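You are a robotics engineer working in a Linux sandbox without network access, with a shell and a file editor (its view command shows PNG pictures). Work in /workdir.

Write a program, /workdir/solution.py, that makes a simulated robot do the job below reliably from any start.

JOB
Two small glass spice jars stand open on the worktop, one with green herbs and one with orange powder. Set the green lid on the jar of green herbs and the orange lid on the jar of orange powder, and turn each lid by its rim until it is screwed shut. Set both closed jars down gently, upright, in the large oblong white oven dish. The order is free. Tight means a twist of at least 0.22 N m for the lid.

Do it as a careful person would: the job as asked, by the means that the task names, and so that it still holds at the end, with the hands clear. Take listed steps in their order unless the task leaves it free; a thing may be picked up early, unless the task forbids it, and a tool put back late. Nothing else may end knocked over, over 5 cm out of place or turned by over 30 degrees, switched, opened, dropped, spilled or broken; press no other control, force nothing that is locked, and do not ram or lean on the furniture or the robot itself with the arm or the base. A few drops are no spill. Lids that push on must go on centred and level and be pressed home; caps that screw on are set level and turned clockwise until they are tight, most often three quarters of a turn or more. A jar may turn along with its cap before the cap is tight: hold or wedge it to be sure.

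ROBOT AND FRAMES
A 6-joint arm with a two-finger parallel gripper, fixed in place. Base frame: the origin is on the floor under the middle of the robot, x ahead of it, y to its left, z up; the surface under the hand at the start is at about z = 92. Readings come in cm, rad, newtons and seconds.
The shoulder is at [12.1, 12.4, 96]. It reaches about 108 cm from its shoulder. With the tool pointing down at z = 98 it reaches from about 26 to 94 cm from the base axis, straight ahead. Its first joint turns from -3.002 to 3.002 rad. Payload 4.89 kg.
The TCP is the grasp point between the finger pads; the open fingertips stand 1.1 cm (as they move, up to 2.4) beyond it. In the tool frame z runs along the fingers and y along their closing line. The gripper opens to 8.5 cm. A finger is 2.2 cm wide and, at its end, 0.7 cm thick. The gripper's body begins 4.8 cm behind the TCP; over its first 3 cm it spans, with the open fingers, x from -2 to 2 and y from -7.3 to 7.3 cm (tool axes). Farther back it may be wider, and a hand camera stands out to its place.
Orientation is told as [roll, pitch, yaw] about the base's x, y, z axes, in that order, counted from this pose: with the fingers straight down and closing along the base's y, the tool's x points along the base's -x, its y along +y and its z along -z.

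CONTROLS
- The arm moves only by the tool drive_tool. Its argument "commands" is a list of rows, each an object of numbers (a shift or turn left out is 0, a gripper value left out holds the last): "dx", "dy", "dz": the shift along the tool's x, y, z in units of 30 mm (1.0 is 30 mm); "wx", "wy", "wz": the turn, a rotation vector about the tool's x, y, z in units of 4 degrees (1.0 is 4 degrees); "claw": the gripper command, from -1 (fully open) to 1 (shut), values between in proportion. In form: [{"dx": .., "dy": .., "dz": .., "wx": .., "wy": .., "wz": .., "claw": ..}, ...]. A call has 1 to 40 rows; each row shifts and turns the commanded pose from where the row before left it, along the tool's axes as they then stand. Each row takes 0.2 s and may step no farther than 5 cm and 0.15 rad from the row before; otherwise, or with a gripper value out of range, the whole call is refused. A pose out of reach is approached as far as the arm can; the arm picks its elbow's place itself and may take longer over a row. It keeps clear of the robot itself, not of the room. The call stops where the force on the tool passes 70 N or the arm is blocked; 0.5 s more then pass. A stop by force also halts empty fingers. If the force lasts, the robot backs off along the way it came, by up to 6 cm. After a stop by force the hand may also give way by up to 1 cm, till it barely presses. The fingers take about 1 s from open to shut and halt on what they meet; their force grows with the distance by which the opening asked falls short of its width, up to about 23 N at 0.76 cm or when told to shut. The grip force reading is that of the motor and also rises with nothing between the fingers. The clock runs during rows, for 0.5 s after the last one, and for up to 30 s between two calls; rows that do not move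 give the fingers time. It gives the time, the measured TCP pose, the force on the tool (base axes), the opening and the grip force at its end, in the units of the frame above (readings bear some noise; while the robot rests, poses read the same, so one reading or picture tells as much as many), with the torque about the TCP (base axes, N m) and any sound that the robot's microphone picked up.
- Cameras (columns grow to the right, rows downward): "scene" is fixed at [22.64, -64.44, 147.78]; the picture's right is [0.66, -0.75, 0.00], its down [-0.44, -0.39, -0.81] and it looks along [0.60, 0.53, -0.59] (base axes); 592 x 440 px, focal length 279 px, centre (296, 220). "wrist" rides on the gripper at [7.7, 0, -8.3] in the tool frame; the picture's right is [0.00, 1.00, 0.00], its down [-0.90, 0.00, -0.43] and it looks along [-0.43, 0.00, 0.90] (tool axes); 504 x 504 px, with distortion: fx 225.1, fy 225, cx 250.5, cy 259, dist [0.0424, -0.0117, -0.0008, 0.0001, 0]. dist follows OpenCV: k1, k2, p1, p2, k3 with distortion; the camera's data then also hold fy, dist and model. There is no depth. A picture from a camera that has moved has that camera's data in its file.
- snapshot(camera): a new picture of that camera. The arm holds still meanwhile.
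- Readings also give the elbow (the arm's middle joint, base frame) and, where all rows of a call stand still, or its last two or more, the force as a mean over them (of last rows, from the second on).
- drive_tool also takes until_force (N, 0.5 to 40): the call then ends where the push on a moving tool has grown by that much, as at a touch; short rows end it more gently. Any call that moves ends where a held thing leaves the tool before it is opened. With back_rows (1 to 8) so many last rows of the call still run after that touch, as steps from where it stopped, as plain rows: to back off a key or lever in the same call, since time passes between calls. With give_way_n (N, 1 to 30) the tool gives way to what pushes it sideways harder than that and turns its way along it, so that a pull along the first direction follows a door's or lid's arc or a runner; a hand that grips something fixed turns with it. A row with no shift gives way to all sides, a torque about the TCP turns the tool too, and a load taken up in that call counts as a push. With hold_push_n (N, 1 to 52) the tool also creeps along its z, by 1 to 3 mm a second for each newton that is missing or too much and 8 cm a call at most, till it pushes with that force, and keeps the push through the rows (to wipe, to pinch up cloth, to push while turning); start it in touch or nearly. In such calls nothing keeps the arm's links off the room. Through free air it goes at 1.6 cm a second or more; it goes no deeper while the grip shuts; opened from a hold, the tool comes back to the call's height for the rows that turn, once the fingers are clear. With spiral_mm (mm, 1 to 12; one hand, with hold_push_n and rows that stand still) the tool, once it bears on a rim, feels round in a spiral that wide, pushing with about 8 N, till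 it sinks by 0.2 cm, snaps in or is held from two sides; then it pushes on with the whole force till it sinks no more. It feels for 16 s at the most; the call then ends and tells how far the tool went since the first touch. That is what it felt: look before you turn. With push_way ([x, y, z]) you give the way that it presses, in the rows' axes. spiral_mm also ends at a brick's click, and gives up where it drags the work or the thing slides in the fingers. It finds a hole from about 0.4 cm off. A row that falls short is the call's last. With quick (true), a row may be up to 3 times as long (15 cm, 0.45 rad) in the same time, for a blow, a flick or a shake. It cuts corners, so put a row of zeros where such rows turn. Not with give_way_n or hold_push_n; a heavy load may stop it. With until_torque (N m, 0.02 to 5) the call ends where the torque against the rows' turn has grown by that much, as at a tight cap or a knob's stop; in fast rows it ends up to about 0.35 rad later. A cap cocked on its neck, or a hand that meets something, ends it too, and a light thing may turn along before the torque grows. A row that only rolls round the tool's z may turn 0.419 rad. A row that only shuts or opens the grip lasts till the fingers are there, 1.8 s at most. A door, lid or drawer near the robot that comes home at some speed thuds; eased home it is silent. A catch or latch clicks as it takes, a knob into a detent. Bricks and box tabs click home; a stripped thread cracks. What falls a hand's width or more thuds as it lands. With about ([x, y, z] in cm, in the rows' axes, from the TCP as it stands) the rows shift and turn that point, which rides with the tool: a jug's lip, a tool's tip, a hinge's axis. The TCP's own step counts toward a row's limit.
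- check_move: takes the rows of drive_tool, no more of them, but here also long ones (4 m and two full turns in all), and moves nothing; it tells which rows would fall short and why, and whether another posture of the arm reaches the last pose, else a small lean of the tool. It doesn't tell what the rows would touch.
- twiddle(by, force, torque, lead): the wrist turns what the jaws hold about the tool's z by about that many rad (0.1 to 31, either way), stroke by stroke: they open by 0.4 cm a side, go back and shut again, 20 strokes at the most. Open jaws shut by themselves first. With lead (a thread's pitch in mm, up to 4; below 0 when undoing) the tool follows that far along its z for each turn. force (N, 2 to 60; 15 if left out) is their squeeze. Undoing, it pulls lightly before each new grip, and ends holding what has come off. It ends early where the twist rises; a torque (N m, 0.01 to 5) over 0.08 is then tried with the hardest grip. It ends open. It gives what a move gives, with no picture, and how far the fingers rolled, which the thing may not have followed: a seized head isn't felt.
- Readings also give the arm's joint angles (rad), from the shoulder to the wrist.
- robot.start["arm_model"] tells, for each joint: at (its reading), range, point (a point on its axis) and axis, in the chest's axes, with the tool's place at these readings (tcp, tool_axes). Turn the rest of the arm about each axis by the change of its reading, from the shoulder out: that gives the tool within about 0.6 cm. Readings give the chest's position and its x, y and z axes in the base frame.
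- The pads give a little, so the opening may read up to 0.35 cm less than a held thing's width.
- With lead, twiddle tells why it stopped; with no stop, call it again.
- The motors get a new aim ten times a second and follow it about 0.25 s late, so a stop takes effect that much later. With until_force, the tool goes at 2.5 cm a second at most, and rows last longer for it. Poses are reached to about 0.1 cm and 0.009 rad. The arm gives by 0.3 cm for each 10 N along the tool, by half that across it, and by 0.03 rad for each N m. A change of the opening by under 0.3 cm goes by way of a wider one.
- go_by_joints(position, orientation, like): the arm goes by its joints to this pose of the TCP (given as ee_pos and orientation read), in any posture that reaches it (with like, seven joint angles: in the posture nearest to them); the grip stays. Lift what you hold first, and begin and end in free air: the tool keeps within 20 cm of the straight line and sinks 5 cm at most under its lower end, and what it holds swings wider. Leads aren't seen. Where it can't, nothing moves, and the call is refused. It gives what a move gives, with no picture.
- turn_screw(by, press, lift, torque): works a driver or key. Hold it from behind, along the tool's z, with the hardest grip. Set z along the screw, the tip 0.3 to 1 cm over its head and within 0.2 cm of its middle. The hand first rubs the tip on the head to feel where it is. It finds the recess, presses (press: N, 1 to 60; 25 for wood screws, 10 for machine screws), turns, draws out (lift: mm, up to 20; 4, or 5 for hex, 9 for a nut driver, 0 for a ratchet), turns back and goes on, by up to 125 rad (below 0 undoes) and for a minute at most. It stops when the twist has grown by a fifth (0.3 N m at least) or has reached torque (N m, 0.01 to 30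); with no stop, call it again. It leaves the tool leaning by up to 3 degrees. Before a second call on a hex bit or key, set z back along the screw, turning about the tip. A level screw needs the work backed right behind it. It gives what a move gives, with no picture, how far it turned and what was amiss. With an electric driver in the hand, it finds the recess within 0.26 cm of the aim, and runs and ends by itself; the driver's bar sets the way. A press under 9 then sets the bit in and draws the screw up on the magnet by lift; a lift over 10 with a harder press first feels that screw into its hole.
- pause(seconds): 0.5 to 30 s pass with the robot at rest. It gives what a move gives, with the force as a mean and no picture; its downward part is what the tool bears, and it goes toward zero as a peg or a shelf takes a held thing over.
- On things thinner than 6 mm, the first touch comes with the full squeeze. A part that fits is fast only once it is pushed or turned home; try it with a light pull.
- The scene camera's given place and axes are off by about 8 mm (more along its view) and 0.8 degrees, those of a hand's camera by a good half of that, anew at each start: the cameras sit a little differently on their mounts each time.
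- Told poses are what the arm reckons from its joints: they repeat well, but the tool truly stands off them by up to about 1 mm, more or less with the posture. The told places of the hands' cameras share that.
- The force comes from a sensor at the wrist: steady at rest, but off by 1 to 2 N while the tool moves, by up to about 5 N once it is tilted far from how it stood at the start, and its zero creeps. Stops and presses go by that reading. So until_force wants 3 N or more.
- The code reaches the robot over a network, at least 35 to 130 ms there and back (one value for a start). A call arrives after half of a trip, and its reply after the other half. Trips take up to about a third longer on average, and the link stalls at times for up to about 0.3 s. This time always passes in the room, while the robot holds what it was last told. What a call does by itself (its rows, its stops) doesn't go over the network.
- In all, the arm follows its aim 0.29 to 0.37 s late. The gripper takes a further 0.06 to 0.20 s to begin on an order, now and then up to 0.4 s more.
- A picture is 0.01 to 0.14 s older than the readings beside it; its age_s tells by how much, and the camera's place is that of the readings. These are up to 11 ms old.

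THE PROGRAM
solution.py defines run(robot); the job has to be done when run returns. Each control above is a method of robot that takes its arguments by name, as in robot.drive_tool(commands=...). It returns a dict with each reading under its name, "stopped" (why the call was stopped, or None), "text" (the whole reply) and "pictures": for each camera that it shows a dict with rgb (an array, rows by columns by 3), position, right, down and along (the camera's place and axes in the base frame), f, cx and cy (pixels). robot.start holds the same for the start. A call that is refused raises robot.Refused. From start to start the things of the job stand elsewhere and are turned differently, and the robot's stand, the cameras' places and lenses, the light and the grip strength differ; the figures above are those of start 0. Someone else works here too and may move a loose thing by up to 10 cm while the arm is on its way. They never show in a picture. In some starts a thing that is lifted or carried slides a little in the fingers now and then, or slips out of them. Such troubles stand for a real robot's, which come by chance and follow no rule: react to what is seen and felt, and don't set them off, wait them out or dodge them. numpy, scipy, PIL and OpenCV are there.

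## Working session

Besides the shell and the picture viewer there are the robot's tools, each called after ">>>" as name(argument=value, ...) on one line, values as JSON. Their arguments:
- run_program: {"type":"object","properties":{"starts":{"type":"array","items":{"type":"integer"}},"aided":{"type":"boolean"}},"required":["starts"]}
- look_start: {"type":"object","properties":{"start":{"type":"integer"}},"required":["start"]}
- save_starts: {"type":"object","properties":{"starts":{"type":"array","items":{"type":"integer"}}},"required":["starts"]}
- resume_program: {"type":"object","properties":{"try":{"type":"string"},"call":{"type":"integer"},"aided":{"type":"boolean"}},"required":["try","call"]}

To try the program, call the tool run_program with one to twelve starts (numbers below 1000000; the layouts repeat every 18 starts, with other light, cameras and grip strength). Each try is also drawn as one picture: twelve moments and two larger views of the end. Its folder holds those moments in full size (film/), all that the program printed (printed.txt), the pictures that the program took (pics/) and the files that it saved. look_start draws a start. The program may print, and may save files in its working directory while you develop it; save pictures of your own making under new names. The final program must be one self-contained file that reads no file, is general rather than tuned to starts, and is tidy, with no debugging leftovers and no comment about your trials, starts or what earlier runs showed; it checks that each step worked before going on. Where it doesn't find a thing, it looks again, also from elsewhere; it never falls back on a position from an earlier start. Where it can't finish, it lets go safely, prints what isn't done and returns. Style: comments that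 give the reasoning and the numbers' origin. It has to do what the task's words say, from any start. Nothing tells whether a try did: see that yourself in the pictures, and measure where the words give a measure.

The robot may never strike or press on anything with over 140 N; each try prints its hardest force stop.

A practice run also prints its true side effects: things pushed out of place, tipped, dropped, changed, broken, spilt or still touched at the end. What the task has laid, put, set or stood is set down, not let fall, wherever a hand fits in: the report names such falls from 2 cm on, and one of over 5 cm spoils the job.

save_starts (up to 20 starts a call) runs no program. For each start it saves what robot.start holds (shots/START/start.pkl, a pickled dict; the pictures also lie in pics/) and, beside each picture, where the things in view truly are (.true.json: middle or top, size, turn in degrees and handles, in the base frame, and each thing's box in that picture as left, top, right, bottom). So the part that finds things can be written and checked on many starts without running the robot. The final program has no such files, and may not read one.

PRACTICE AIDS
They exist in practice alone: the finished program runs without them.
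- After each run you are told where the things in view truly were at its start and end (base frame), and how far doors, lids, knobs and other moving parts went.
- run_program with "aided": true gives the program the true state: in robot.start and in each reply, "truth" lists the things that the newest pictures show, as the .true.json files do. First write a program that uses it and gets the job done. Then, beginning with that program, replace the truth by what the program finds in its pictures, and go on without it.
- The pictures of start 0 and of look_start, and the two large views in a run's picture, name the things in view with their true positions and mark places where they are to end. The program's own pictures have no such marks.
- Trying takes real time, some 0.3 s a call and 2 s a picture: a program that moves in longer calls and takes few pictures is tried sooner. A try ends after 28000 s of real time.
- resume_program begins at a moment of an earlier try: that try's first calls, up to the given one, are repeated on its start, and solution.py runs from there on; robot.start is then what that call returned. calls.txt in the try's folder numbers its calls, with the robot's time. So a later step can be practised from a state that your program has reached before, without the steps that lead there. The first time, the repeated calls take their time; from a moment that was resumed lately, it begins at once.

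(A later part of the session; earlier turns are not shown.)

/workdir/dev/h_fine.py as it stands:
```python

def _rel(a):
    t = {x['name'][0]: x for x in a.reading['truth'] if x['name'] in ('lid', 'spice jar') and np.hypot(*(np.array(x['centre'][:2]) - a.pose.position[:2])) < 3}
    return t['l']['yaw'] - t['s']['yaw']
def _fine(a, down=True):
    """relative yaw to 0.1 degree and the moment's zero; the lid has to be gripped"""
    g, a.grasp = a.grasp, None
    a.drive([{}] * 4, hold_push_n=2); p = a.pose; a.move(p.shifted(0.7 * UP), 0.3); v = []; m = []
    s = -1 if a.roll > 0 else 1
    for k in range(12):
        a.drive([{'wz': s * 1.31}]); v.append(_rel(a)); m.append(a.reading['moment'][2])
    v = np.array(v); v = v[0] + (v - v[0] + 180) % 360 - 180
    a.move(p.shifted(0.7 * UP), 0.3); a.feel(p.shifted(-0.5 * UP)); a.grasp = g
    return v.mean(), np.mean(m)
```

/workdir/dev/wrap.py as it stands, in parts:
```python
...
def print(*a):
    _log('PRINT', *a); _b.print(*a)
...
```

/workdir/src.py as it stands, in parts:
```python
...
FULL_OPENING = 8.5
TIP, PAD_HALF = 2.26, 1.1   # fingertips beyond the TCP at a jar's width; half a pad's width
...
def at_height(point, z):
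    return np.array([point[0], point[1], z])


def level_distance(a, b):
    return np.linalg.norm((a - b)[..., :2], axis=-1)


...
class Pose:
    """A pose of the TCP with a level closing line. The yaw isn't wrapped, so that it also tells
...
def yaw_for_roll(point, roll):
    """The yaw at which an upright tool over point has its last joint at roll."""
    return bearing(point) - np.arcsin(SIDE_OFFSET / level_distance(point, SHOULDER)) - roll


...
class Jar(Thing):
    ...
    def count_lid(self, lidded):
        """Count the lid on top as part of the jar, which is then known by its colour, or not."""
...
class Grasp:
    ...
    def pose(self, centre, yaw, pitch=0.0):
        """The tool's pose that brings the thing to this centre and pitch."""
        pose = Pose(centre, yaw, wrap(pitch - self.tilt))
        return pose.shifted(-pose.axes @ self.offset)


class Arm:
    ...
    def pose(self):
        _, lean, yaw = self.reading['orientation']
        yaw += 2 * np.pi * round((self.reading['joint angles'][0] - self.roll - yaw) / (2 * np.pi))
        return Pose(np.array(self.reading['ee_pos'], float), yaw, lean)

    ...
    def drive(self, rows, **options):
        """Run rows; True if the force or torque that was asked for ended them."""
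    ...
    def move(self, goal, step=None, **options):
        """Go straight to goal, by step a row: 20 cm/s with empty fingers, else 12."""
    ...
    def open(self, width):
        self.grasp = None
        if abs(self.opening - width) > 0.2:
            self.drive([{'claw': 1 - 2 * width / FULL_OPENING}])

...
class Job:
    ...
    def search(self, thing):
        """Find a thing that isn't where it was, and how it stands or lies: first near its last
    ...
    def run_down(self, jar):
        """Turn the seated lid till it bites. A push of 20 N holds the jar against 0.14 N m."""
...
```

```bash
cd /workdir && cat dev/stick.py && cat dev/wrap.py && cat dev/res.py && cat dev/exp.py && cat dev/mk.sh && ls dev | head -100
```

```text
import glob,re
import numpy as np
pat=re.compile(r'#(\d+) (\d+) .*?t (\S+) (\S+) (\S+) (\S+) o .* F (\S+) (\S+) (\S+) M .* op (\S+) (\S+) j6')
n=0; H=[]
for f in sorted(glob.glob('runs/0[3-9]*_start*/log.txt')):
    prev=None
    for l in open(f):
        m=pat.search(l)
        if not m: continue
        L=re.search(r' l (\S+) (\S+) (\S+) (\S+) (\d+)',l[m.end():]); S=re.search(r' s (\S+) (\S+) (\S+) (\S+) (\d+)',l[m.end():])
        cur=dict(n=m[1],op=float(m[10]),z=float(m[6]),Fz=float(m[9]),L=L and np.array([float(x) for x in L.groups()]),S=S and np.array([float(x) for x in S.groups()]),g=float(m[11]))
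        if prev and 3.7<prev['op']<4.0 and cur['op']>5 and prev['L'] is not None and prev['S'] is not None and cur['L'] is not None:
            d=np.hypot(*(cur['L']-prev['L'])[:2]); depth=prev['L'][2]+0.9-(prev['z']-2.26)
            H.append((depth,d))
            if d>0.35: print(f[5:16],cur['n'],'depth',round(depth,2),'moved',round(d,2),'Fz',cur['Fz'],'tilt',cur['L'][4],'G',prev['g'])
        prev=cur
H=np.array(H); print(len(H)); c,b=np.histogram(H[:,0],np.arange(1.0,3.3,0.1)); print(list(zip(b.round(1).tolist(),c.tolist())))


# ======== development wrapper (not part of the program) ========
import builtins as _b, pickle as _pk, functools as _ft, traceback as _tb
np.set_printoptions(precision=2, suppress=True, linewidth=200)
_S = dict(depth=0, n=0, truth=[], calls=0)
def _log(*a):
    with open('log.txt', 'a') as f: _b.print(' ' * _S['depth'], *a, file=f)
def print(*a):
    _log('PRINT', *a); _b.print(*a)
def _fmt(x):
    if isinstance(x, np.ndarray) and x.ndim == 2: return f'a{len(x)}'
    if isinstance(x, Thing): return f"<{x.name} {x.centre} ax{x.axis}>"
    if isinstance(x, Pose): return f"P({x.position} y{x.yaw:.2f} l{x.lean:.2f})"
    if isinstance(x, Dish): return f"Dish({x.centre[:2]} {np.degrees(x.angle):.1f})"
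    if isinstance(x, View): return f"V{getattr(x,'no','')}"
    if isinstance(x, (list, tuple)): return '[' + ','.join(_fmt(y) for y in x[:3]) + ']'
    if isinstance(x, np.ndarray) and x.size > 6: return f'arr{x.shape}'
    if isinstance(x, float): return f'{x:.2f}'
    return str(x)
def _trace(f, method, pre=True):
    @_ft.wraps(f)
    def g(*a, **k):
        args = ' '.join(_fmt(x) for x in a[method:])
        if pre: _log('>', f.__name__, args)
        _S['depth'] += 1
        try: r = f(*a, **k)
        finally: _S['depth'] -= 1
        if not pre: _log('=', f.__name__, args, '->', _fmt(r))
        elif r is not None: _log('<', f.__name__, _fmt(r))
        return r
    return g
for _n in 'survey search find pick put fetch feel_for_top set_upright seat grip_lid run_down tighten brace cap carry_to_dish inspect locate'.split():
    setattr(Job, _n, _trace(getattr(Job, _n), 1))
Arm.weigh = _trace(Arm.weigh, 2, False); Arm.bears_jar = _trace(Arm.bears_jar, 2, False)
for _n in 'plan_grasp plan_put pinpoint'.split():
    setattr(Job, _n, _trace(getattr(Job, _n), 1, False))
fit_lid = _trace(fit_lid, 0, False); find_dish = _trace(find_dish, 0, False)
_snap = Job.snapshot
def _snapshot(self):
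    v = _snap(self); v.no = _S['n']
    _pk.dump(dict(mount=self.mount, room=self.room, dish=self.dish and (self.dish.centre, self.dish.angle)), open('state.pkl', 'wb'))
    if self.dish and rim_contrast([v], self.dish)[1] > 20: _log('  rim', np.round(rim_contrast([v], self.dish), 2))
    return v
Job.snapshot = _snapshot
class _Robot:
    def __init__(s, r): s.r = r; s.start = r.start; s.Refused = r.Refused; s.last = r.start
    def snapshot(s, **k):
        r = s.r.snapshot(**k); _S['n'] += 1; _S['calls'] += 1
        _pk.dump(dict(r, pose=(s.last['ee_pos'], s.last['orientation'])), open(f"snap_{_S['n']}.pkl", 'wb')); _log(f"#{_S['calls']} snap", _S['n']); return r
    def drive_tool(s, commands, **k):
        commands, k = _hook(s, commands, k)
        l = s.last = s.r.drive_tool(commands=commands, **k); _S['calls'] += 1
        if 'hook_after' in globals(): l = s.last = hook_after(s, l)
        ex = [x[:90] for x in l['text'].split('\n') if x.startswith(('heard', 'out of'))]
        tr = [(t['name'][0], *t['centre'], t.get('yaw'), t.get('tilt')) for t in l.get('truth', []) if t['name'] in ('lid', 'spice jar') and np.hypot(*(np.array(t['centre'][:2]) - l['ee_pos'][:2])) < 3]
        _log(f"#{_S['calls']}", len(commands), *(f'{a[:7]}={b:.2f}' for a, b in k.items()), 't', l['time'], *l['ee_pos'], 'o', *l['orientation'], 'F', *l['ft_force'], 'M', *l['moment'], 'op', l['opening'], l['finger_force'], 'j6', l['joint angles'][-1], (l['stopped'] or '').replace('stopped in row ', 'STOP').replace('the ', '')[:22], *ex, *(' '.join(map(str, t)) for t in tr))
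        return l
def _hook(s, commands, k): return commands, k
_run = run
def run(robot):
    try: _run(_Robot(robot))
    except Exception:
        _log(_tb.format_exc()); raise
# lid angle bookkeeping (aided only)
def _ang(job, jar):
    t = {x['name'][0]: x for x in job.arm.reading.get('truth', []) if x['name'] in ('lid', 'spice jar') and np.hypot(*(np.array(x['centre'][:2]) - job.arm.pose.position[:2])) < 3}
    return t['l']['yaw'] - t['s']['yaw'] if len(t) == 2 else None
_rl, _tg = Job.cap, Job.tighten
def _release(self, jar):
    r = _rl(self, jar); jar._ref = _ang(self, jar); return r
def _tighten(self, jar, *a):
    r = _tg(self, jar, *a); x = _ang(self, jar)
    if x is not None and getattr(jar, '_ref', None) is not None: print(f"[{jar.contents[0]} {(jar._ref - x) % 360:.0f} {jar.tight} G{self.arm.reading['finger_force']:.0f}]")
    return r
Job.cap, Job.tighten = _release, _tighten

# the job's state is saved whenever the hand is freed, for offline study and for resuming
_fh = Job.free_hand
def _free_hand(self):
    d = {k: v for k, v in self.__dict__.items() if k not in ('robot', 'arm') and not callable(v)}
    def plain(t): return {k: v for k, v in t.__dict__.items() if k != 'lid'}
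    d['jars'] = [(plain(j), plain(j.lid)) for j in self.jars]; d['dish'] = self.dish and (self.dish.centre, self.dish.angle)
    d['grasp'] = self.arm.grasp and (self.arm.grasp.thing.name, self.arm.grasp.offset, self.arm.grasp.tilt)
    d['reading'] = {k: v for k, v in self.arm.reading.items() if k != 'pictures'}
    _pk.dump(d, open(f"job_{_S['calls']}.pkl", 'wb')); _log('STATE', _S['calls'])
    return _fh(self)
Job.free_hand = _free_hand
def _restore(robot, d):
    job = Job(robot)
    for k in ('mount', 'camera_offset', 'clutter', 'room', 'blocked'): setattr(job, k, d[k])
    job.dish = Dish(*d['dish'])
    for j, (a, b) in zip(job.jars, d['jars']): j.__dict__.update(a); j.lid.__dict__.update(b)
    if d['grasp']:
        t = next(t for j in job.jars for t in (j, j.lid) if t.name == d['grasp'][0]); job.arm.grasp = Grasp(t, *d['grasp'][1:])
    return job
"""python3 dev/res.py job_N.pkl 'code run with job before the loop' -> builds solution.py"""
import sys, base64, zlib, subprocess
blob = base64.b64encode(zlib.compress(open(sys.argv[1], 'rb').read())).decode()
code = sys.argv[2] if len(sys.argv) > 2 else 'pass'
open('dev/h_res.py', 'w').write(f'''
def _run(robot):
    import base64, zlib
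    job = _restore(robot, _pk.loads(zlib.decompress(base64.b64decode("{blob}"))))
    job.survey = lambda: None
    O, G = job.jars
    exec({code!r}, globals(), locals())
    try:
        job.do()
    except (Setback, Stuck) as trouble:
        print(f'Stopping: {{trouble}}.')
    job.retire()
    job.report()
''')
subprocess.run(['sh', 'dev/mk.sh', 'dev/h_res.py'] + sys.argv[3:])
"""python3 dev/exp.py job.pkl file-with-def-exp(job) -> solution.py running only that experiment"""
import sys, base64, zlib, subprocess
blob = base64.b64encode(zlib.compress(open(sys.argv[1], 'rb').read())).decode()
open('dev/h_res.py', 'w').write(f'''
def _run(robot):
    import base64, zlib
    job = _restore(robot, _pk.loads(zlib.decompress(base64.b64decode("{blob}"))))
    Job.tighten = _tg
    exp(job, job.arm, *job.jars)
''')
subprocess.run(['sh', 'dev/mk.sh', 'dev/h_fine.py', 'dev/h_res.py'] + sys.argv[2:])
#!/bin/sh
cd /workdir; cat src.py dev/wrap.py "$@" > solution.py; python3 -c "import solution"
base.py
bw
clut.py
clut2.py
data.py
e1.py
e2.py
exp.py
h_cal.py
h_drop.py
h_fine.py
h_res.py
h_slide.py
h_weigh.py
lg.py
m_scene_0.png
m_scene_1.png
m_scene_2.png
m_wrist_0.png
m_wrist_1.png
m_wrist_2.png
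mk.sh
mont.py
mount0.pkl
mount14.pkl
mount4.pkl
mount5.pkl
mount7.pkl
mount9.pkl
moved.py
o.png
ov.py
p.py
pk2m.py
pu.sh
pv.sh
pw.sh
px.sh
py.sh
pz.sh
res.py
seatstat.py
slides.py
src_v1.py
src_v2.py
src_v3.py
stick.py
strokes.py
t1.py
t2.py
t3.py
t4.py
t5.py
v0.py
v1.py
v2.py
v3.py
v4.py
v5.py
v6.py
v7.py
v8.py
wrap.py
x1.py
x10.py
x11.py
x2.py
x3.py
x4.py
x5.py
x6.py
x7.py
x8.py
x9.py
```

```bash
cd /workdir && python3 dev/stick.py | tail -60; cut -c1-220 runs/057_start57/log.txt | grep -n "" | sed -n 255,300p
```

```text
036_start43 275 depth 2.08 moved 0.86 Fz -0.3 tilt 1.0 G 24.5
036_start43 281 depth 2.12 moved 0.41 Fz 0.0 tilt 0.0 G 26.7
036_start43 304 depth 2.05 moved 1.3 Fz -0.1 tilt 11.0 G 25.9
039_start40 358 depth -0.23 moved 0.51 Fz 0.0 tilt 90.0 G 32.7
039_start48 210 depth 1.48 moved 0.4 Fz 0.0 tilt 0.0 G 28.0
039_start50 265 depth 2.05 moved 1.41 Fz 0.2 tilt 3.0 G 25.0
051_start55 353 depth 2.08 moved 1.36 Fz 0.2 tilt 8.0 G 26.0
051_start58 148 depth 2.1 moved 0.73 Fz -0.7 tilt 4.0 G 38.9
051_start58 154 depth 2.19 moved 0.45 Fz -0.6 tilt 0.0 G 31.6
051_start62 219 depth 2.06 moved 0.76 Fz 1.7 tilt 1.0 G 23.9
057_start54 182 depth 2.0 moved 0.36 Fz 0.1 tilt 0.0 G 20.0
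057_start54 460 depth 2.02 moved 0.76 Fz -0.1 tilt 2.0 G 19.2
057_start57 273 depth 1.96 moved 0.86 Fz -1.4 tilt 5.0 G 27.4
605
[(1.0, 0), (1.1, 0), (1.2, 0), (1.3, 2), (1.4, 39), (1.5, 113), (1.6, 88), (1.7, 31), (1.8, 62), (1.9, 56), (2.0, 43), (2.1, 36), (2.2, 30), (2.3, 20), (2.4, 13), (2.5, 13), (2.6, 14), (2.7, 5), (2.8, 11), (2.9, 14), (3.0, 3), (3.1, 3)]
255:     rim [ 0.74 25.  ]
256:    = fit_lid [V19] orange lid [ 52.78 -39.17 101.5 ] [-0. -0.  1.] a2 -> [[ 52.76 -39.2  101.5 ],[0. 0. 1.],0.68]
257:   = pinpoint V19 <jar of orange powder [ 52.82 -39.18  97.2 ] ax[-0. -0.  1.]> -> [[ 52.76 -39.2  101.5 ],True]
258:   #180 14 until_f=6.00 t 296.4 52.86 -39.22 99.06 o 0.002 -0.004 1.485 F -0.3 0.4 0.2 M -0.06 -0.06 0.0 op 6.77 0.0 j6 -2.403  s 52.9 -39.2 97.0 -115.0 0 l 52.9 -39.2 101.5 20.0 0
259:    #181 1 t 297.3 52.86 -39.11 99.67 o 0.002 0.007 1.477 F -0.6 0.2 -0.2 M -0.02 -0.1 0.0 op 6.77 0.0 j6 -2.391  s 52.9 -39.2 97.0 -115.0 0 l 52.9 -39.2 101.5 20.0 0
260:    #182 2 t 298.4 52.75 -39.17 99.06 o -0.005 -0.003 1.485 F -0.5 0.0 0.0 M 0.01 -0.08 0.01 op 6.77 0.0 j6 -2.407  s 52.9 -39.2 97.0 -115.0 0 l 52.9 -39.2 101.5 20.0 0
261:    #183 4 t 299.9 52.76 -39.18 99.07 o -0.005 -0.003 1.485 F -0.5 0.2 -0.2 M -0.03 -0.09 0.01 op 6.77 0.0 j6 -2.407  s 52.9 -39.2 97.0 -115.0 0 l 52.9 -39.2 101.5 20.0 0
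262:    #184 1 t 300.9 52.88 -39.16 99.68 o 0.002 0.007 1.485 F -0.6 0.0 0.1 M 0.01 -0.09 0.0 op 6.77 0.1 j6 -2.4  s 52.9 -39.2 97.0 -115.0 0 l 52.9 -39.2 101.5 20.0 0
263:    #185 2 t 302.0 52.8 -39.13 99.11 o -0.005 -0.004 1.485 F -0.3 0.3 0.7 M -0.04 -0.05 0.01 op 6.77 0.1 j6 -2.405  s 52.9 -39.2 97.0 -115.0 0 l 52.9 -39.2 101.5 20.0 0
264:    #186 4 t 303.5 52.8 -39.13 99.13 o -0.005 -0.004 1.485 F -0.4 0.6 0.3 M -0.08 -0.06 0.0 op 6.77 0.0 j6 -2.405  s 52.9 -39.2 97.0 -115.0 0 l 52.9 -39.2 101.5 20.0 0
265:    #187 1 t 304.4 52.83 -39.24 99.72 o 0.003 -0.002 1.485 F -0.1 0.0 0.1 M 0.01 -0.03 -0.01 op 6.77 0.0 j6 -2.403  s 52.9 -39.2 97.0 -115.0 0 l 52.9 -39.2 101.5 20.0 0
266:    #188 3 t 305.7 52.82 -39.18 99.09 o 0.003 -0.004 1.485 F -0.6 0.0 0.1 M 0.01 -0.09 0.01 op 6.77 0.1 j6 -2.403  s 52.9 -39.2 97.0 -115.0 0 l 52.9 -39.2 101.5 20.0 0
267:    #189 4 t 307.2 52.82 -39.19 99.1 o 0.003 -0.004 1.485 F -0.6 -0.2 0.0 M 0.03 -0.1 0.01 op 6.77 0.1 j6 -2.403  s 52.9 -39.2 97.0 -115.0 0 l 52.9 -39.2 101.5 20.0 0
268:   = weigh  -> -0.15
269:   #190 1 t 309.4 52.82 -39.19 99.11 o 0.003 0.0 1.485 F -0.2 0.3 0.1 M -0.01 -0.04 0.0 op 4.22 26.1 j6 -2.403  s 52.8 -39.2 97.0 -115.0 0 l 52.8 -39.2 101.5 21.0 0
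270:     #191 3 t 310.7 52.78 -39.15 101.63 o 0.003 0.0 1.485 F -0.2 0.2 -1.5 M -0.02 -0.04 0.0 op 4.22 26.7 j6 -2.403  s 52.8 -39.2 99.5 -115.0 0 l 52.8 -39.2 104.0 21.0 0
271:     #192 2 t 311.8 52.88 -39.2 101.15 o -0.005 -0.002 1.477 F -0.2 -0.3 -1.5 M 0.04 -0.05 0.01 op 4.22 26.3 j6 -2.396  s 52.9 -39.2 99.0 -115.0 0 l 52.8 -39.2 103.5 20.0 0
272:     #193 4 t 313.3 52.87 -39.21 101.15 o -0.005 -0.002 1.477 F -0.4 0.1 -1.6 M -0.02 -0.06 0.02 op 4.22 26.3 j6 -2.396  s 52.9 -39.2 99.0 -115.0 0 l 52.8 -39.2 103.5 20.0 0
273:    = weigh 1 -> 1.41
274:   = bears_jar -0.15 True -> True
275:  < pick True
276:  = plan_put a15 -> P([ 47.12 -52.18  99.71] y1.50 l0.00)
277:  #194 3 t 315.0 52.86 -39.18 107.61 o 0.002 0.002 1.476 F -0.4 0.3 -1.5 M -0.03 -0.07 -0.01 op 4.22 26.4 j6 -2.393  s 52.9 -39.2 105.5 -115.0 0 l 52.9 -39.2 109.9 20.0 0
278:  #195 6 t 316.9 47.08 -52.25 107.55 o 0.002 -0.002 1.494 F -0.5 0.2 -1.6 M -0.02 -0.08 0.01 op 4.22 26.8 j6 -2.602  s 47.1 -52.3 105.4 -114.0 0 l 47.1 -52.3 109.9 21.0 0
279:  #196 snap 20
280:  = fit_lid [V] orange lid [ 47.08 -52.24 109.94] [-0. -0.  1.] a2 -> [[ 47.11 -52.24 109.11],[-0. -0.  1.],3.44]
281:  = fit_lid [V] orange lid [ 47.08 -52.24 109.94] [-0. -0.  1.] a3 -> [[ 46.93 -52.53 109.41],[-0. -0.  1.],3.06]
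282:    rim [ 0.7 47. ]
283:  > put a15
284:   = plan_put a15 -> P([ 47.12 -52.18  99.71] y1.50 l0.00)
285:   #197 1 t 318.6 47.22 -52.13 107.6 o 0.002 0.0 1.494 F -0.2 0.1 -1.4 M 0.0 -0.04 0.0 op 4.22 26.1 j6 -2.599  s 47.2 -52.1 105.5 -114.0 0 l 47.2 -52.1 109.9 21.0 0
286:   #198 11 until_f=6.00 t 321.8 47.11 -52.27 102.21 o -0.007 -0.002 1.503 F -0.4 -0.2 -1.0 M 0.02 -0.06 0.02 op 4.22 26.4 j6 -2.613  s 47.1 -52.3 100.1 -114.0 1 l 47.1 -52.3 104.5 22.0 1
287:   #199 40 until_f=4.00 t 326.2 47.1 -52.21 99.71 o 0.002 0.0 1.494 F -0.3 -0.2 0.4 M -0.02 -0.03 0.01 op 4.22 26.9 j6 -2.601 STOP20: force on tool  s 47.1 -52.2 97.6 -114.0 0 l 47.1 -52.2 102.1 21.0 0
288:   #200 34 until_f=4.00 t 327.5 47.1 -52.21 99.71 o 0.002 0.0 1.494 F -0.6 -0.2 0.6 M -0.02 -0.11 0.01 op 4.22 26.9 j6 -2.602 STOP3: force on tool c s 47.1 -52.2 97.6 -114.0 0 l 47.1 -52.2 102.1 21.0 0
289:   #201 1 t 328.8 47.1 -52.21 99.71 o 0.002 0.0 1.494 F -0.6 0.0 0.3 M 0.0 -0.09 0.02 op 6.67 0.0 j6 -2.602  s 47.1 -52.2 97.6 -114.0 0 l 47.1 -52.2 102.1 21.0 0
290:   #202 5 t 330.5 47.11 -52.27 106.47 o 0.002 0.0 1.494 F -0.2 0.1 -0.3 M -0.01 -0.03 0.0 op 6.67 0.2 j6 -2.602  s 47.1 -52.2 97.6 -114.0 0 l 47.1 -52.2 102.1 21.0 0
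291: STATE 202
292: #203 1 t 331.4 47.1 -52.27 107.17 o -0.007 -0.002 1.494 F -0.5 -0.1 -0.1 M 0.02 -0.09 0.0 op 6.67 0.0 j6 -2.604  s 47.1 -52.2 97.6 -114.0 0 l 47.1 -52.2 102.1 21.0 0
293: > cap <jar of green herbs [ 90.98 -24.04  97.  ] ax[0. 0. 1.]>
294:  > set_upright <jar of green herbs [ 90.98 -24.04  97.  ] ax[0. 0. 1.]>
295:  > set_upright <green lid [ 88.4 -13.2  92.9] ax[0. 0. 1.]>
296:  > fetch <jar of green herbs [ 90.98 -24.04  97.  ] ax[0. 0. 1.]>
297:   > pick <jar of green herbs [ 90.98 -24.04  97.  ] ax[0. 0. 1.]>
298:    = plan_grasp <jar of green herbs [ 90.98 -24.04  97.  ] ax[0. 0. 1.]> -> P([ 90.91 -23.71  98.86] y1.77 l0.26)
299:    > find <jar of green herbs [ 90.98 -24.04  97.  ] ax[0. 0. 1.]> 1.77
300:     #204 1 t 332.4 47.09 -52.26 108.19 o 0.002 0.0 1.494 F -0.1 -0.2 -0.1 M 0.03 -0.03 -0.01 op 6.67 0.1 j6 -2.602  s 47.1 -52.2 97.6 -114.0 0 l 47.1 -52.2 102.1 21.0 0
```

```bash
cd /workdir && cut -c1-230 runs/057_start57/log.txt | sed 's/ o [-0-9. ]* F/ F/' | awk '/#25[0-9] /{p=1} p{print} /#280 /{exit}'; echo; cut -c1-230 runs/057_start54/log.txt | sed 's/ o [-0-9. ]* F/ F/' | awk '/#45[0-9] /{p=1} p{print} /#470 /{exit}'
```

```text
     #250 3 t 401.3 88.34 -13.4 96.49 F -0.7 0.0 0.1 M 0.0 -0.12 0.01 op 3.83 27.0 j6 -2.199  l 88.4 -13.5 94.9 -45.0 0
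     #251 4 t 402.8 88.34 -13.4 96.5 F -0.8 0.0 0.1 M 0.0 -0.13 0.02 op 3.83 26.7 j6 -2.199  l 88.4 -13.5 94.9 -45.0 0
    = weigh 1 -> -0.04
   = bears_jar -0.21 False -> False
  < pick False
  > seat <jar of green herbs [ 74.99 -18.01  97.  ] ax[-0.  0.  1.]>
   > find <jar of green herbs [ 74.99 -18.01  97.  ] ax[-0.  0.  1.]> 2.16
    #252 5 t 404.5 88.42 -13.38 107.07 F -0.3 -0.6 -0.5 M 0.1 -0.05 0.0 op 3.83 26.6 j6 -2.199  l 88.4 -13.5 105.5 -45.0 1
    #253 8 t 406.8 70.77 -11.99 107.15 F -0.4 0.3 -0.1 M -0.03 -0.06 0.0 op 3.83 26.9 j6 -2.55  l 70.8 -12.1 105.6 -29.0 0
    #254 snap 25
    = fit_lid [V] green lid [ 70.76 -11.98 105.62] [-0.  0.  1.] a2 -> [[ 70.73 -12.   105.59],[-0.  0.  1.],0.57]
    = pinpoint V25 <jar of green herbs [ 74.99 -18.01  97.  ] ax[-0.  0.  1.]> -> [[ 74.95 -18.05  98.5 ],True]
   #255 3 t 408.6 75.03 -18.11 107.21 F -0.4 0.4 -0.6 M -0.05 -0.06 0.0 op 3.83 26.8 j6 -2.608  s 75.0 -18.1 97.0 -152.0 0 l 75.1 -18.2 105.6 -29.0 0
   #256 2 until_f=6.00 t 409.7 75.02 -17.98 106.34 F -0.3 0.0 0.2 M 0.01 -0.06 0.02 op 3.83 26.7 j6 -2.595  s 75.0 -18.1 97.0 -152.0 0 l 75.1 -18.0 104.8 -29.0 0
    #257 1 t 410.6 74.91 -18.08 106.96 F -0.5 0.0 -0.1 M 0.01 -0.09 0.0 op 3.83 27.1 j6 -2.602  s 75.0 -18.1 97.0 -152.0 0 l 75.0 -18.2 105.4 -29.0 0
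    #258 3 t 411.9 75.03 -18.06 106.33 F -0.5 0.0 0.4 M 0.01 -0.09 0.01 op 3.83 26.6 j6 -2.597  s 75.0 -18.1 97.0 -152.0 0 l 75.1 -18.1 105.2 -30.0 0
    #259 4 t 413.4 75.03 -18.06 106.35 F -0.5 -0.2 -0.1 M 0.04 -0.09 0.01 op 3.83 27.0 j6 -2.597  s 75.0 -18.1 97.0 -152.0 0 l 75.1 -18.1 105.2 -30.0 0
    #260 1 t 414.3 75.02 -18.08 106.96 F -0.1 -0.4 -0.2 M 0.08 -0.04 0.01 op 3.83 27.2 j6 -2.606  s 75.0 -18.1 97.0 -152.0 0 l 75.1 -18.1 105.8 -30.0 0
    #261 3 t 415.6 75.02 -18.02 106.4 F -0.4 0.2 0.2 M -0.02 -0.07 0.02 op 3.83 27.0 j6 -2.604  s 75.0 -18.1 97.0 -152.0 0 l 75.1 -18.1 105.2 -30.0 1
    #262 4 t 417.3 75.02 -18.02 106.41 F -0.4 0.2 0.1 M -0.02 -0.08 0.01 op 3.83 27.3 j6 -2.604  s 75.0 -18.1 97.0 -152.0 0 l 75.1 -18.1 105.2 -30.0 1
    #263 1 t 418.2 75.03 -18.02 106.9 F -0.4 -0.4 -0.5 M 0.06 -0.06 0.0 op 3.83 26.8 j6 -2.597  s 75.0 -18.1 97.0 -152.0 0 l 75.1 -18.1 105.8 -31.0 0
    #264 2 t 419.3 74.9 -18.11 106.4 F -0.2 -0.1 -0.3 M 0.02 -0.04 0.02 op 3.83 27.0 j6 -2.595  s 75.0 -18.1 97.0 -152.0 0 l 75.0 -18.2 105.3 -31.0 0
    #265 4 t 420.8 74.9 -18.1 106.4 F -0.1 0.3 -0.3 M -0.03 -0.02 0.02 op 3.83 26.9 j6 -2.595  s 75.0 -18.1 97.0 -152.0 0 l 75.0 -18.2 105.3 -31.0 0
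   = weigh  -> -0.03
   #266 3 t 422.1 75.04 -17.98 105.01 F -0.2 0.2 0.3 M -0.02 -0.04 0.01 op 3.83 27.5 j6 -2.604  s 75.0 -18.1 97.0 -152.0 0 l 75.1 -18.0 103.8 -30.0 1
   #267 18 until_f=4.00 t 426.4 75.05 -17.98 102.91 F -0.4 0.3 0.5 M -0.03 -0.08 0.02 op 3.83 26.9 j6 -2.602 STOP18: force on tool  s 75.1 -18.0 97.0 -152.0 0 l 75.1 -18.0 101.8 -30.0 0
     #268 2 t 427.5 75.03 -17.99 104.04 F -0.5 0.1 -1.3 M 0.0 -0.1 -0.01 op 3.83 27.1 j6 -2.602  s 75.1 -18.0 98.1 -152.0 0 l 75.1 -18.0 102.9 -30.0 0
     #269 2 t 428.6 75.03 -17.97 103.52 F -0.4 0.2 -1.1 M -0.02 -0.07 0.01 op 3.83 27.0 j6 -2.602  s 75.1 -18.0 97.6 -152.0 0 l 75.1 -18.0 102.4 -30.0 0
     #270 4 t 430.1 75.03 -17.97 103.54 F -0.2 0.1 -1.4 M -0.01 -0.05 0.01 op 3.83 26.3 j6 -2.602  s 75.1 -18.0 97.6 -152.0 0 l 75.1 -18.0 102.4 -30.0 0
    = weigh 1 -> 1.15
   = bears_jar -0.03 True -> True
  #271 20 until_f=4.00 t 432.3 75.0 -18.0 102.91 F -0.9 -0.4 0.5 M 0.05 -0.03 0.02 op 3.83 26.4 j6 -2.604 STOP8: force on tool c s 75.1 -18.0 97.0 -152.0 0 l 75.0 -18.0 101.8 -30.0 0
  #272 16 until_f=4.00 t 433.5 75.03 -18.0 102.9 F -0.5 -0.2 0.5 M 0.05 0.0 0.02 op 3.83 27.4 j6 -2.602 STOP3: force on tool c s 75.1 -18.0 97.0 -152.0 0 l 75.1 -18.0 101.7 -30.0 0
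  #273 1 t 434.8 75.04 -18.0 102.87 F -0.4 -0.2 -1.4 M 0.06 -0.13 0.02 op 5.51 0.0 j6 -2.604  s 74.1 -18.7 97.1 -152.0 5 l 74.4 -18.5 101.8 -30.0 5
 > run_down <jar of green herbs [ 74.99 -18.01  97.2 ] ax[-0.  0.  1.]>
  > grip_lid <jar of green herbs [ 74.99 -18.01  97.2 ] ax[-0.  0.  1.]> 2.16
   #274 1 t 435.9 75.03 -18.0 103.48 F 0.0 -0.1 -0.1 M 0.02 -0.01 0.01 op 5.54 0.0 j6 -2.604  s 73.4 -19.1 97.2 -153.0 15 l 74.4 -18.5 101.8 -31.0 15
   #275 1 t 437.8 75.03 -17.99 103.5 F -0.8 -0.4 0.1 M 0.05 -0.12 0.0 op 4.16 25.8 j6 -2.604  s 73.7 -18.8 97.2 -153.0 19 l 75.1 -18.0 101.7 -32.0 19
 PRINT Trying again: the green lid does not screw down.
 STATE 275
 #276 1 t 439.3 75.03 -17.99 103.51 F -0.4 -0.2 0.0 M 0.05 -0.07 0.0 op 6.77 0.0 j6 -2.604  s 75.3 -17.9 94.2 123.0 90
 #277 1 t 440.2 75.01 -17.98 107.18 F 0.1 0.0 0.0 M 0.02 -0.01 0.0 op 6.77 0.1 j6 -2.604  s 75.3 -17.9 94.2 123.0 90
 > cap <jar of green herbs [ 74.99 -18.01  97.  ] ax[-0.  0.  1.]>
  > set_upright <jar of green herbs [ 74.99 -18.01  97.  ] ax[-0.  0.  1.]>
  > set_upright <green lid [ 74.99 -18.01 101.8 ] ax[0. 0. 1.]>
  > pick <green lid [ 74.99 -18.01 101.8 ] ax[0. 0. 1.]>
   #278 1 t 441.3 75.01 -17.97 107.19 F -0.3 -0.3 0.4 M 0.07 -0.06 0.01 op 6.37 0.1 j6 -2.604  s 75.3 -17.9 94.2 123.0 90
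   = plan_grasp <green lid [ 74.99 -18.01 101.8 ] ax[0. 0. 1.]> -> P([ 74.99 -18.01 103.36] y2.16 l0.00)
   > find <green lid [ 74.99 -18.01 101.8 ] ax[0. 0. 1.]> 2.16
    #279 2 t 442.7 70.85 -11.95 107.19 F -0.5 -0.5 -0.1 M 0.1 -0.08 0.01 op 6.37 0.1 j6 -2.538 
    #280 snap 26

    #450 1 t 784.4 69.83 -33.46 103.23 F -0.8 0.7 0.3 M -0.09 -0.07 -0.01 op 3.88 19.7 j6 -1.799  s 69.8 -33.4 97.0 -145.0 1 l 69.8 -33.4 101.5 6.0 1
   #451 4 hold_pu=26.60 t 785.9 69.79 -33.47 103.21 F -2.7 6.2 24.8 M 0.02 0.06 -0.02 op 3.88 20.2 j6 -1.801  s 69.8 -33.4 97.0 -145.0 1 l 69.8 -33.4 101.5 6.0 0
   #452 8 hold_pu=26.60 t 788.3 69.97 -33.57 102.76 F 0.9 1.9 24.1 M 0.01 -0.16 0.23 op 3.88 19.0 j6 -0.138  s 70.0 -33.6 97.0 127.0 0 l 70.0 -33.6 101.5 -82.0 0
   > grip_lid <jar of green herbs [ 69.97 -33.57  97.2 ] ax[0. 0. 1.]> 1.13
    #453 4 hold_pu=2.00 t 789.9 69.94 -33.56 102.77 F 3.9 1.6 2.9 M -0.12 -0.32 0.06 op 3.88 19.8 j6 -0.131  s 70.0 -33.6 97.0 127.0 0 l 70.0 -33.6 101.5 -82.0 0
    #454 1 t 791.7 69.94 -33.56 102.78 F -0.7 0.3 -0.3 M -0.04 -0.08 0.01 op 5.47 0.1 j6 -0.131  s 70.0 -33.6 97.0 127.0 0 l 70.0 -33.6 101.5 -82.0 0
    #455 14 t 795.3 69.74 -33.62 103.02 F -0.8 0.3 -0.1 M -0.05 -0.09 0.0 op 5.47 0.0 j6 -1.796  s 70.0 -33.6 97.0 127.0 0 l 70.0 -33.6 101.5 -82.0 0
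    #456 1 t 797.5 69.75 -33.63 103.04 F -0.1 0.5 -0.4 M -0.07 -0.03 0.0 op 3.91 19.5 j6 -1.796  s 69.9 -33.5 97.0 127.0 1 l 69.8 -33.5 101.5 -82.0 1
   #457 4 hold_pu=28.27 t 799.4 69.9 -33.73 102.95 F 3.0 2.0 25.9 M 0.03 -0.16 0.02 op 3.88 20.2 j6 -1.801  s 70.0 -33.6 97.0 127.0 0 l 70.0 -33.6 101.5 -82.0 0
   #458 2 hold_pu=28.27 t 800.6 69.87 -33.69 102.63 F 1.0 2.5 23.5 M 0.01 -0.25 0.21 op 3.91 19.5 j6 -1.005  s 70.0 -33.6 97.0 85.0 0 l 70.0 -33.6 101.5 -125.0 0
   > grip_lid <jar of green herbs [ 69.87 -33.69  97.2 ] ax[0. 0. 1.]> 1.13
    #459 4 hold_pu=2.00 t 802.2 69.84 -33.68 102.64 F 2.7 1.9 1.3 M -0.1 -0.33 0.06 op 3.91 19.2 j6 -0.998  s 70.0 -33.6 97.0 84.0 0 l 70.0 -33.6 101.5 -125.0 0
    #460 1 t 803.6 69.72 -33.76 102.47 F 0.2 0.3 -0.1 M -0.09 0.04 0.02 op 5.51 0.1 j6 -0.998  s 69.6 -32.8 97.0 86.0 2 l 69.7 -32.9 101.5 -123.0 2
    #461 7 t 805.8 69.8 -33.71 103.25 F -0.5 0.3 -0.4 M -0.04 -0.04 -0.01 op 5.51 0.4 j6 -1.799  s 69.1 -32.6 97.1 99.0 5 l 69.3 -32.9 101.6 -110.0 5
    #462 1 t 807.9 69.84 -33.68 103.28 F -0.4 -0.3 2.5 M 0.05 -0.03 0.0 op 4.05 19.8 j6 -1.799  s 69.6 -32.6 97.2 99.0 8 l 70.1 -33.0 101.6 -110.0 8
   #463 4 hold_pu=25.74 t 809.4 69.82 -33.84 103.22 F -3.1 2.0 25.4 M 0.29 0.05 0.04 op 4.08 19.5 j6 -1.803  s 69.6 -32.7 97.2 99.0 9 l 70.1 -33.1 101.6 -110.0 9
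   #464 2 hold_pu=25.74 t 810.7 69.82 -33.81 103.14 F -1.1 2.7 24.1 M 0.4 -0.05 0.09 op 4.11 19.8 j6 -1.004  s 70.4 -32.7 97.2 53.0 11 l 70.5 -33.5 101.6 -156.0 11
   #465 4 hold_pu=27.72 t 812.2 69.83 -34.04 102.91 F -0.1 -0.3 23.4 M 0.08 -0.27 0.01 op 4.15 20.1 j6 -0.998  s 70.4 -32.8 97.2 52.0 13 l 70.5 -33.8 101.5 -157.0 13
   #466 2 hold_pu=27.72 t 813.5 69.79 -33.92 102.69 F -1.7 1.5 25.0 M 0.26 -0.41 0.07 op 4.22 19.9 j6 -0.208  s 70.9 -33.2 97.2 6.0 15 l 70.4 -34.2 101.5 158.0 15
   > grip_lid <jar of green herbs [ 69.79 -33.92  97.2 ] ax[0. 0. 1.]> 1.13
    #467 4 hold_pu=2.00 t 815.0 69.77 -33.91 102.73 F 0.6 1.9 2.6 M 0.07 -0.22 0.03 op 4.22 19.6 j6 -0.202  s 70.9 -33.2 97.2 6.0 15 l 70.4 -34.2 101.5 158.0 15
    #468 1 t 816.4 69.69 -33.96 102.57 F -0.6 0.8 0.4 M -0.1 -0.06 0.03 op 5.47 0.0 j6 -0.197  s 70.9 -32.8 97.2 6.0 12 l 70.5 -33.6 101.6 158.0 12
    #469 14 t 820.0 69.84 -33.92 103.12 F -1.0 0.1 -0.5 M -0.01 -0.14 0.01 op 5.47 0.1 j6 -1.799  s 71.4 -31.9 97.0 12.0 0 l 71.4 -31.9 101.5 162.0 0
    #470 1 t 821.8 69.84 -33.93 103.13 F -0.7 -0.1 -0.3 M -0.02 -0.08 0.02 op 0.0 15.9 j6 -1.799  s 71.4 -31.6 97.1 8.0 4
```

```bash
cd /workdir && cat dev/h_fine.py dev/e2.py; cat > dev/e3.py <<'EOF'
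def _tr(a):
    t = {x['name'][0]: x for x in a.reading.get('truth', []) if x['name'] in ('lid', 'spice jar') and np.hypot(*(np.array(x['centre'][:2]) - a.pose.position[:2])) < 4}
    return t
def _show(a, s):
    t = _tr(a); l = t.get('l')
    print(s, 'op', a.opening, 'G', a.reading['finger_force'], 'z', a.pose.position[2], 'F', a.reading['ft_force'], l and (np.array(l['centre']) - a.pose.position, l['yaw'], l.get('tilt')))
def claw(w): return 1 - 2 * w / FULL_OPENING
def exp(job, a, O, G):
    a.grasp = None
    a.drive([{}]); _show(a, 'start')
    for w in (3.4, 3.75, 4.1, 4.5, 5.0, 5.5, 6.5):
        a.drive([{'claw': claw(w)}]); _show(a, w)
EOF
python3 dev/exp.py runs/057_start57/job_275.pkl dev/e3.py
```

```text
def _rel(a):
    t = {x['name'][0]: x for x in a.reading['truth'] if x['name'] in ('lid', 'spice jar') and np.hypot(*(np.array(x['centre'][:2]) - a.pose.position[:2])) < 3}
    return t['l']['yaw'] - t['s']['yaw']
def _fine(a, down=True):
    """relative yaw to 0.1 degree and the moment's zero; the lid has to be gripped"""
    g, a.grasp = a.grasp, None
    a.drive([{}] * 4, hold_push_n=2); p = a.pose; a.move(p.shifted(0.7 * UP), 0.3); v = []; m = []
    s = -1 if a.roll > 0 else 1
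    for k in range(12):
        a.drive([{'wz': s * 1.31}]); v.append(_rel(a)); m.append(a.reading['moment'][2])
    v = np.array(v); v = v[0] + (v - v[0] + 180) % 360 - 180
    a.move(p.shifted(0.7 * UP), 0.3); a.feel(p.shifted(-0.5 * UP)); a.grasp = g
    return v.mean(), np.mean(m)

def exp(job, a, O, G):
    ref = 120.0
    def fine(tag):
        x, _ = _fine(a); O.centre = at_height(a.pose.position, O.centre[2]); print(tag, round((ref - x) % 360, 1))
    O.centre = at_height(a.pose.position, O.centre[2])
    for k in range(4):
        try:
            job.free_hand(); job.set_upright(O)
            job.brace(O)
        except Setback as s:
            print(s); continue
        job.grip_lid(O, yaw_for_roll(O.centre, -1.8))
        inward = -np.sign(job.dish.local(O.centre)[1]) * heading(job.dish.angle + np.pi / 2)
        a.move(a.pose.shifted(0.3 * UP - 1.0 * inward))
        fine('braced')
    job.free_hand()
```

>>> resume_program(try="057_start57", call=272, aided=true)

```text
start 57: the program ran to its end; ended at 444 s after 8 calls; force stops 0; side effects: spice jar/cap is still touched; picture: runs/059_start57/film.png
truly, at the start (base frame, cm): spice jar middle [91.6, -24.2, 97.0], turned -151.0 degrees; spice jar middle [73.1, -18.5, 97.0], turned -172.0 degrees; oven dish middle [52.2, -51.0, 95.0], turned -1.0 degrees
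truly, at the end (base frame, cm): spice jar middle [76.8, -17.2, 97.2], turned -152.0 degrees; oven dish middle [51.8, -52.4, 95.0], turned 1.0 degrees; lid middle [76.2, -17.4, 101.9], turned -30.0 degrees; cutlery drawer middle [78.1, -20.9, 76.6], slid to 0.0 (shut 0.0, open 40.0); measuring jug middle [102.0, -36.7, 98.3], turned -51.0 degrees
truly, parts that move: cutlery drawer slides from 0 (shut) to 400 (open) mm: 0 at the start, 0 to 0 on the way, 0 at the end
start op 3.83 G 26.6 z 102.91 F [-0.4, 0.0, -0.2] (array([ 0.06, -0.01, -1.21]), -30.0, 0)
3.4 op 3.83 G 11.8 z 102.91 F [-0.3, 0.1, -0.3] (array([ 0.06, -0.01, -1.21]), -30.0, 0)
3.75 op 3.99 G 5.5 z 102.9 F [-0.3, -0.1, -0.2] (array([ 0.05, -0.12, -1.  ]), -30.0, 7)
4.1 op 4.16 G 0.1 z 102.9 F [-0.1, 0.0, 0.2] (array([ 0.15, -0.12, -1.  ]), -30.0, 6)
4.5 op 4.55 G 0.1 z 102.9 F [-0.1, -0.3, 0.1] (array([ 0.34, -0.02, -1.1 ]), -30.0, 5)
5.0 op 5.05 G 0.0 z 102.9 F [-0.3, -0.2, 0.1] (array([ 0.54,  0.18, -1.1 ]), -30.0, 4)
5.5 op 5.54 G 0.0 z 102.87 F [-0.5, -0.3, -0.8] (array([ 0.74,  0.28, -1.07]), -30.0, 4)
6.5 op 6.57 G 0.3 z 102.87 F [-0.1, -0.3, 0.1] (array([ 1.14,  0.57, -0.97]), -30.0, 7)
```

```bash
cd /workdir && cat > dev/e3h.py <<'EOF'
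def _tr(a):
    t = {x['name'][0]: x for x in a.reading.get('truth', []) if x['name'] in ('lid', 'spice jar') and np.hypot(*(np.array(x['centre'][:2]) - a.pose.position[:2])) < 4}
    return t
def _show(a, s):
    t = _tr(a); l = t.get('l'); j = t.get('s')
    print(s, 'op', a.opening, 'G', a.reading['finger_force'], 'z', a.pose.position[2], 'F', *a.reading['ft_force'], l and (np.array(l['centre']) - a.pose.position, l['yaw'], l.get('tilt')), j and j.get('tilt'))
def claw(w): return 1 - 2 * w / FULL_OPENING
EOF
cat > dev/e3.py <<'EOF'
def exp(job, a, O, G):
    a.grasp = None
    a.drive([{'claw': claw(3.4)}]); _show(a, 'light')
    for k in range(3):
        a.drive([{}] * 4, hold_push_n=22); _show(a, 'push')
    a.drive([{}] * 4, hold_push_n=2); _show(a, 'ease')
    a.drive([{'claw': claw(5.5)}]); _show(a, 'open')
    a.drive([{}] * 3); _show(a, 'wait')
EOF
python3 dev/exp.py runs/057_start57/job_275.pkl dev/e3h.py dev/e3.py
```

```text
(no output)
```

>>> resume_program(try="057_start57", call=272, aided=true)

```text
start 57: the program ran to its end; ended at 444 s after 7 calls; force stops 0; side effects: none; picture: runs/060_start57/film.png
truly, at the start (base frame, cm): spice jar middle [91.6, -24.2, 97.0], turned -151.0 degrees; spice jar middle [73.1, -18.5, 97.0], turned -172.0 degrees; oven dish middle [52.2, -51.0, 95.0], turned -1.0 degrees
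truly, at the end (base frame, cm): spice jar middle [75.1, -18.0, 97.0], turned -152.0 degrees; oven dish middle [51.8, -52.4, 95.0], turned 1.0 degrees; lid middle [75.1, -18.0, 101.7], turned -30.0 degrees; cutlery drawer middle [78.1, -20.9, 76.6], slid to 0.0 (shut 0.0, open 40.0); measuring jug middle [102.0, -36.7, 98.3], turned -51.0 degrees
truly, parts that move: cutlery drawer slides from 0 (shut) to 400 (open) mm: 0 at the start, 0 to 0 on the way, 0 at the end
light op 3.83 G 11.2 z 102.91 F -0.3 -0.1 -0.2 (array([ 0.06, -0.01, -1.21]), -30.0, 0) 0
push op 3.83 G 12.0 z 102.71 F -1.7 0.9 16.4 (array([ 0.03, -0.09, -1.01]), -30.0, 0) 0
push op 3.8 G 12.0 z 102.31 F -1.6 0.2 16.3 (array([ 0.  , -0.08, -0.61]), -30.0, 0) 0
push op 3.8 G 11.2 z 101.88 F -1.7 -1.4 16.0 (array([ 0.01,  0.01, -0.18]), -30.0, 0) 0
ease op 3.8 G 10.5 z 101.89 F -0.4 -1.3 0.7 (array([ 0.01, -0.06, -0.09]), -30.0, 0) 0
open op 5.54 G 0.1 z 101.79 F -0.5 -0.1 0.2 (array([ 0.  , -0.04, -0.09]), -30.0, 0) 0
wait op 5.54 G 0.0 z 101.79 F -0.5 -0.2 0.1 (array([ 0.  , -0.04, -0.09]), -30.0, 0) 0
```

```bash
cd /workdir && cat > dev/stick2.py <<'EOF'
import glob,re
import numpy as np
pat=re.compile(r'#(\d+) (\d+) .*?t (\S+) (\S+) (\S+) (\S+) o (\S+) (\S+) (\S+) F (\S+) (\S+) (\S+) M .* op (\S+) (\S+) j6')
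H=[]
for f in sorted(glob.glob('runs/0[2-5]*_start*/log.txt')):
    prev=None
    for l in open(f):
        m=pat.search(l)
        if not m: continue
        S=re.search(r' s (\S+) (\S+) (\S+) (\S+) (\d+)',l[m.end():])
        cur=dict(n=m[1],op=float(m[13]),z=float(m[6]),lean=float(m[8]),Fz=float(m[12]),S=S and np.array([float(x) for x in S.groups()]),g=float(m[14]))
        if prev and 4.1<prev['op']<4.4 and prev['g']>8 and cur['op']>5 and prev['S'] is not None and cur['S'] is not None and prev['S'][4]<20:
            d=np.hypot(*(cur['S']-prev['S'])[:2]); depth=prev['S'][2]+3.2-(prev['z']-2.26)
            H.append((depth,d))
            if d>0.3: print(f[5:16],cur['n'],'depth',round(depth,2),'moved',round(d,2),'Fz',cur['Fz'],'tilt',prev['S'][4],cur['S'][4],'G',prev['g'],'lean',prev['lean'])
        prev=cur
H=np.array(H); print(len(H)); c,b=np.histogram(H[:,0],np.arange(0.0,5,0.2)); print(list(zip(b.round(1).tolist(),c.tolist())))
EOF
python3 dev/stick2.py
cat > dev/e3.py <<'EOF'
def exp(job, a, O, G):
    a.grasp = None
    def slide(top):
        a.drive([{'claw': claw(a.opening - 0.4)}])
        for k in range(5):
            if top - a.pose.position[2] + TIP > 2.45: break
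            a.drive([{}] * 4, hold_push_n=22)
        a.drive([{}] * 4, hold_push_n=2); a.drive([{'claw': claw(5.0)}])
    slide(102.7)
    G.centre = at_height(a.pose.position, 97.0); G.count_lid(True)
    job.run_down(G); slide(102.4)
    rng = np.random.default_rng(1); out = []
    for k in range(90):
        l = _tr(a)['l']; c = np.array(l['centre'])
        d = rng.uniform(1.75, 2.35)
        a.move(Pose(at_height(c, 102.4 - d + TIP), yaw_for_roll(c, rng.uniform(-0.6, 0.6))))
        a.drive([{'claw': 1.0}]); c = np.array(_tr(a)['l']['centre']); d = 102.4 - a.pose.position[2] + TIP
        a.drive([{'claw': claw(4.7)}]); l = _tr(a)['l']
        moved = level_distance(np.array(l['centre']), c); stuck = moved > 0.25 or l['tilt'] > 2
        out.append((round(d, 2), bool(stuck)))
        if stuck:
            a.drive([{'claw': 1.0}]); slide(102.4); _show(a, f'fixed {d:.2f}')
    print(' '.join(f"{d}{'*' * s}" for d, s in sorted(out)))
EOF
python3 dev/exp.py runs/057_start57/job_275.pkl dev/e3h.py dev/e3.py
```

```text
048_start40 17 depth 3.28 moved 1.53 Fz 0.6 tilt 17.0 0.0 G 31.7 lean 0.297
048_start40 154 depth 3.22 moved 1.08 Fz 0.6 tilt 0.0 12.0 G 30.6 lean 0.0
057_start54 468 depth -0.07 moved 0.4 Fz 0.4 tilt 15.0 12.0 G 19.6 lean -0.003
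057_start57 276 depth -0.84 moved 1.84 Fz 0.0 tilt 19.0 90.0 G 25.8 lean -0.003
143
[(0.0, 0), (0.2, 0), (0.4, 0), (0.6, 0), (0.8, 0), (1.0, 0), (1.2, 1), (1.4, 0), (1.6, 1), (1.8, 0), (2.0, 0), (2.2, 0), (2.4, 1), (2.6, 3), (2.8, 1), (3.0, 3), (3.2, 101), (3.4, 18), (3.6, 10), (3.8, 0), (4.0, 0), (4.2, 0), (4.4, 0), (4.6, 0)]
```

>>> resume_program(try="057_start57", call=272, aided=true)

```text
start 57: the program ran to its end; ended at 913 s after 315 calls; force stops 0; side effects: none; picture: runs/061_start57/film.png
truly, at the start (base frame, cm): spice jar middle [91.6, -24.2, 97.0], turned -151.0 degrees; spice jar middle [73.1, -18.5, 97.0], turned -172.0 degrees; oven dish middle [52.2, -51.0, 95.0], turned -1.0 degrees
truly, at the end (base frame, cm): spice jar middle [74.6, -18.3, 97.0], turned -155.0 degrees; oven dish middle [51.8, -52.4, 95.0], turned 1.0 degrees; lid middle [74.6, -18.3, 101.5], turned 78.0 degrees; cutlery drawer middle [78.1, -20.9, 76.6], slid to 0.0 (shut 0.0, open 40.0); measuring jug middle [102.0, -36.7, 98.3], turned -51.0 degrees
truly, parts that move: cutlery drawer slides from 0 (shut) to 400 (open) mm: 0 at the start, 0 to 0 on the way, 0 at the end
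fixed 2.07 op 5.05 G 0.1 z 101.73 F -0.3 0.3 0.1 (array([ 0.12,  0.32, -0.23]), 77.0, 0) 0
fixed 2.09 op 5.05 G 0.0 z 101.74 F -0.1 0.0 0.1 (array([-0.21, -0.16, -0.24]), 77.0, 0) 0
fixed 2.03 op 5.08 G 0.2 z 101.72 F -0.2 -0.2 0.2 (array([ 0.15,  0.18, -0.22]), 77.0, 0) 0
fixed 2.10 op 5.02 G 0.2 z 101.86 F -0.3 -0.1 -0.1 (array([-0.56, -0.24, -0.36]), 79.0, 0) 0
fixed 2.02 op 4.95 G 0.0 z 101.82 F 0.2 0.0 -0.1 (array([ 0.37,  0.17, -0.32]), 78.0, 0) 0
fixed 2.09 op 5.05 G 0.1 z 101.71 F -0.2 -0.3 0.1 (array([-0.15, -0.21, -0.21]), 79.0, 0) 0
1.71 1.74 1.74 1.77 1.78 1.81 1.81 1.82 1.82 1.85 1.85 1.86 1.86 1.87 1.87 1.87 1.89 1.89 1.89 1.9 1.91 1.92 1.93 1.93 1.94 1.94 1.95 1.96 1.96 1.96 1.96 1.97 1.97 1.99 1.99 1.99 2.01 2.02 2.02* 2.03 2.03* 2.04 2.07 2.07 2.07* 2.08 2.08 2.09 2.09 2.09 2.09* 2.09* 2.1 2.1 2.1 2.1* 2.11 2.11 2.12 2.13 2.13 2.15 2.16 2.16 2.16 2.17 2.17 2.19 2.19 2.19 2.2 2.21 2.21 2.22 2.23 2.23 2.23 2.24 2.24 2.24 2.24 2.27 2.27 2.28 2.29 2.29 2.31 2.32 2.32 2.33
```

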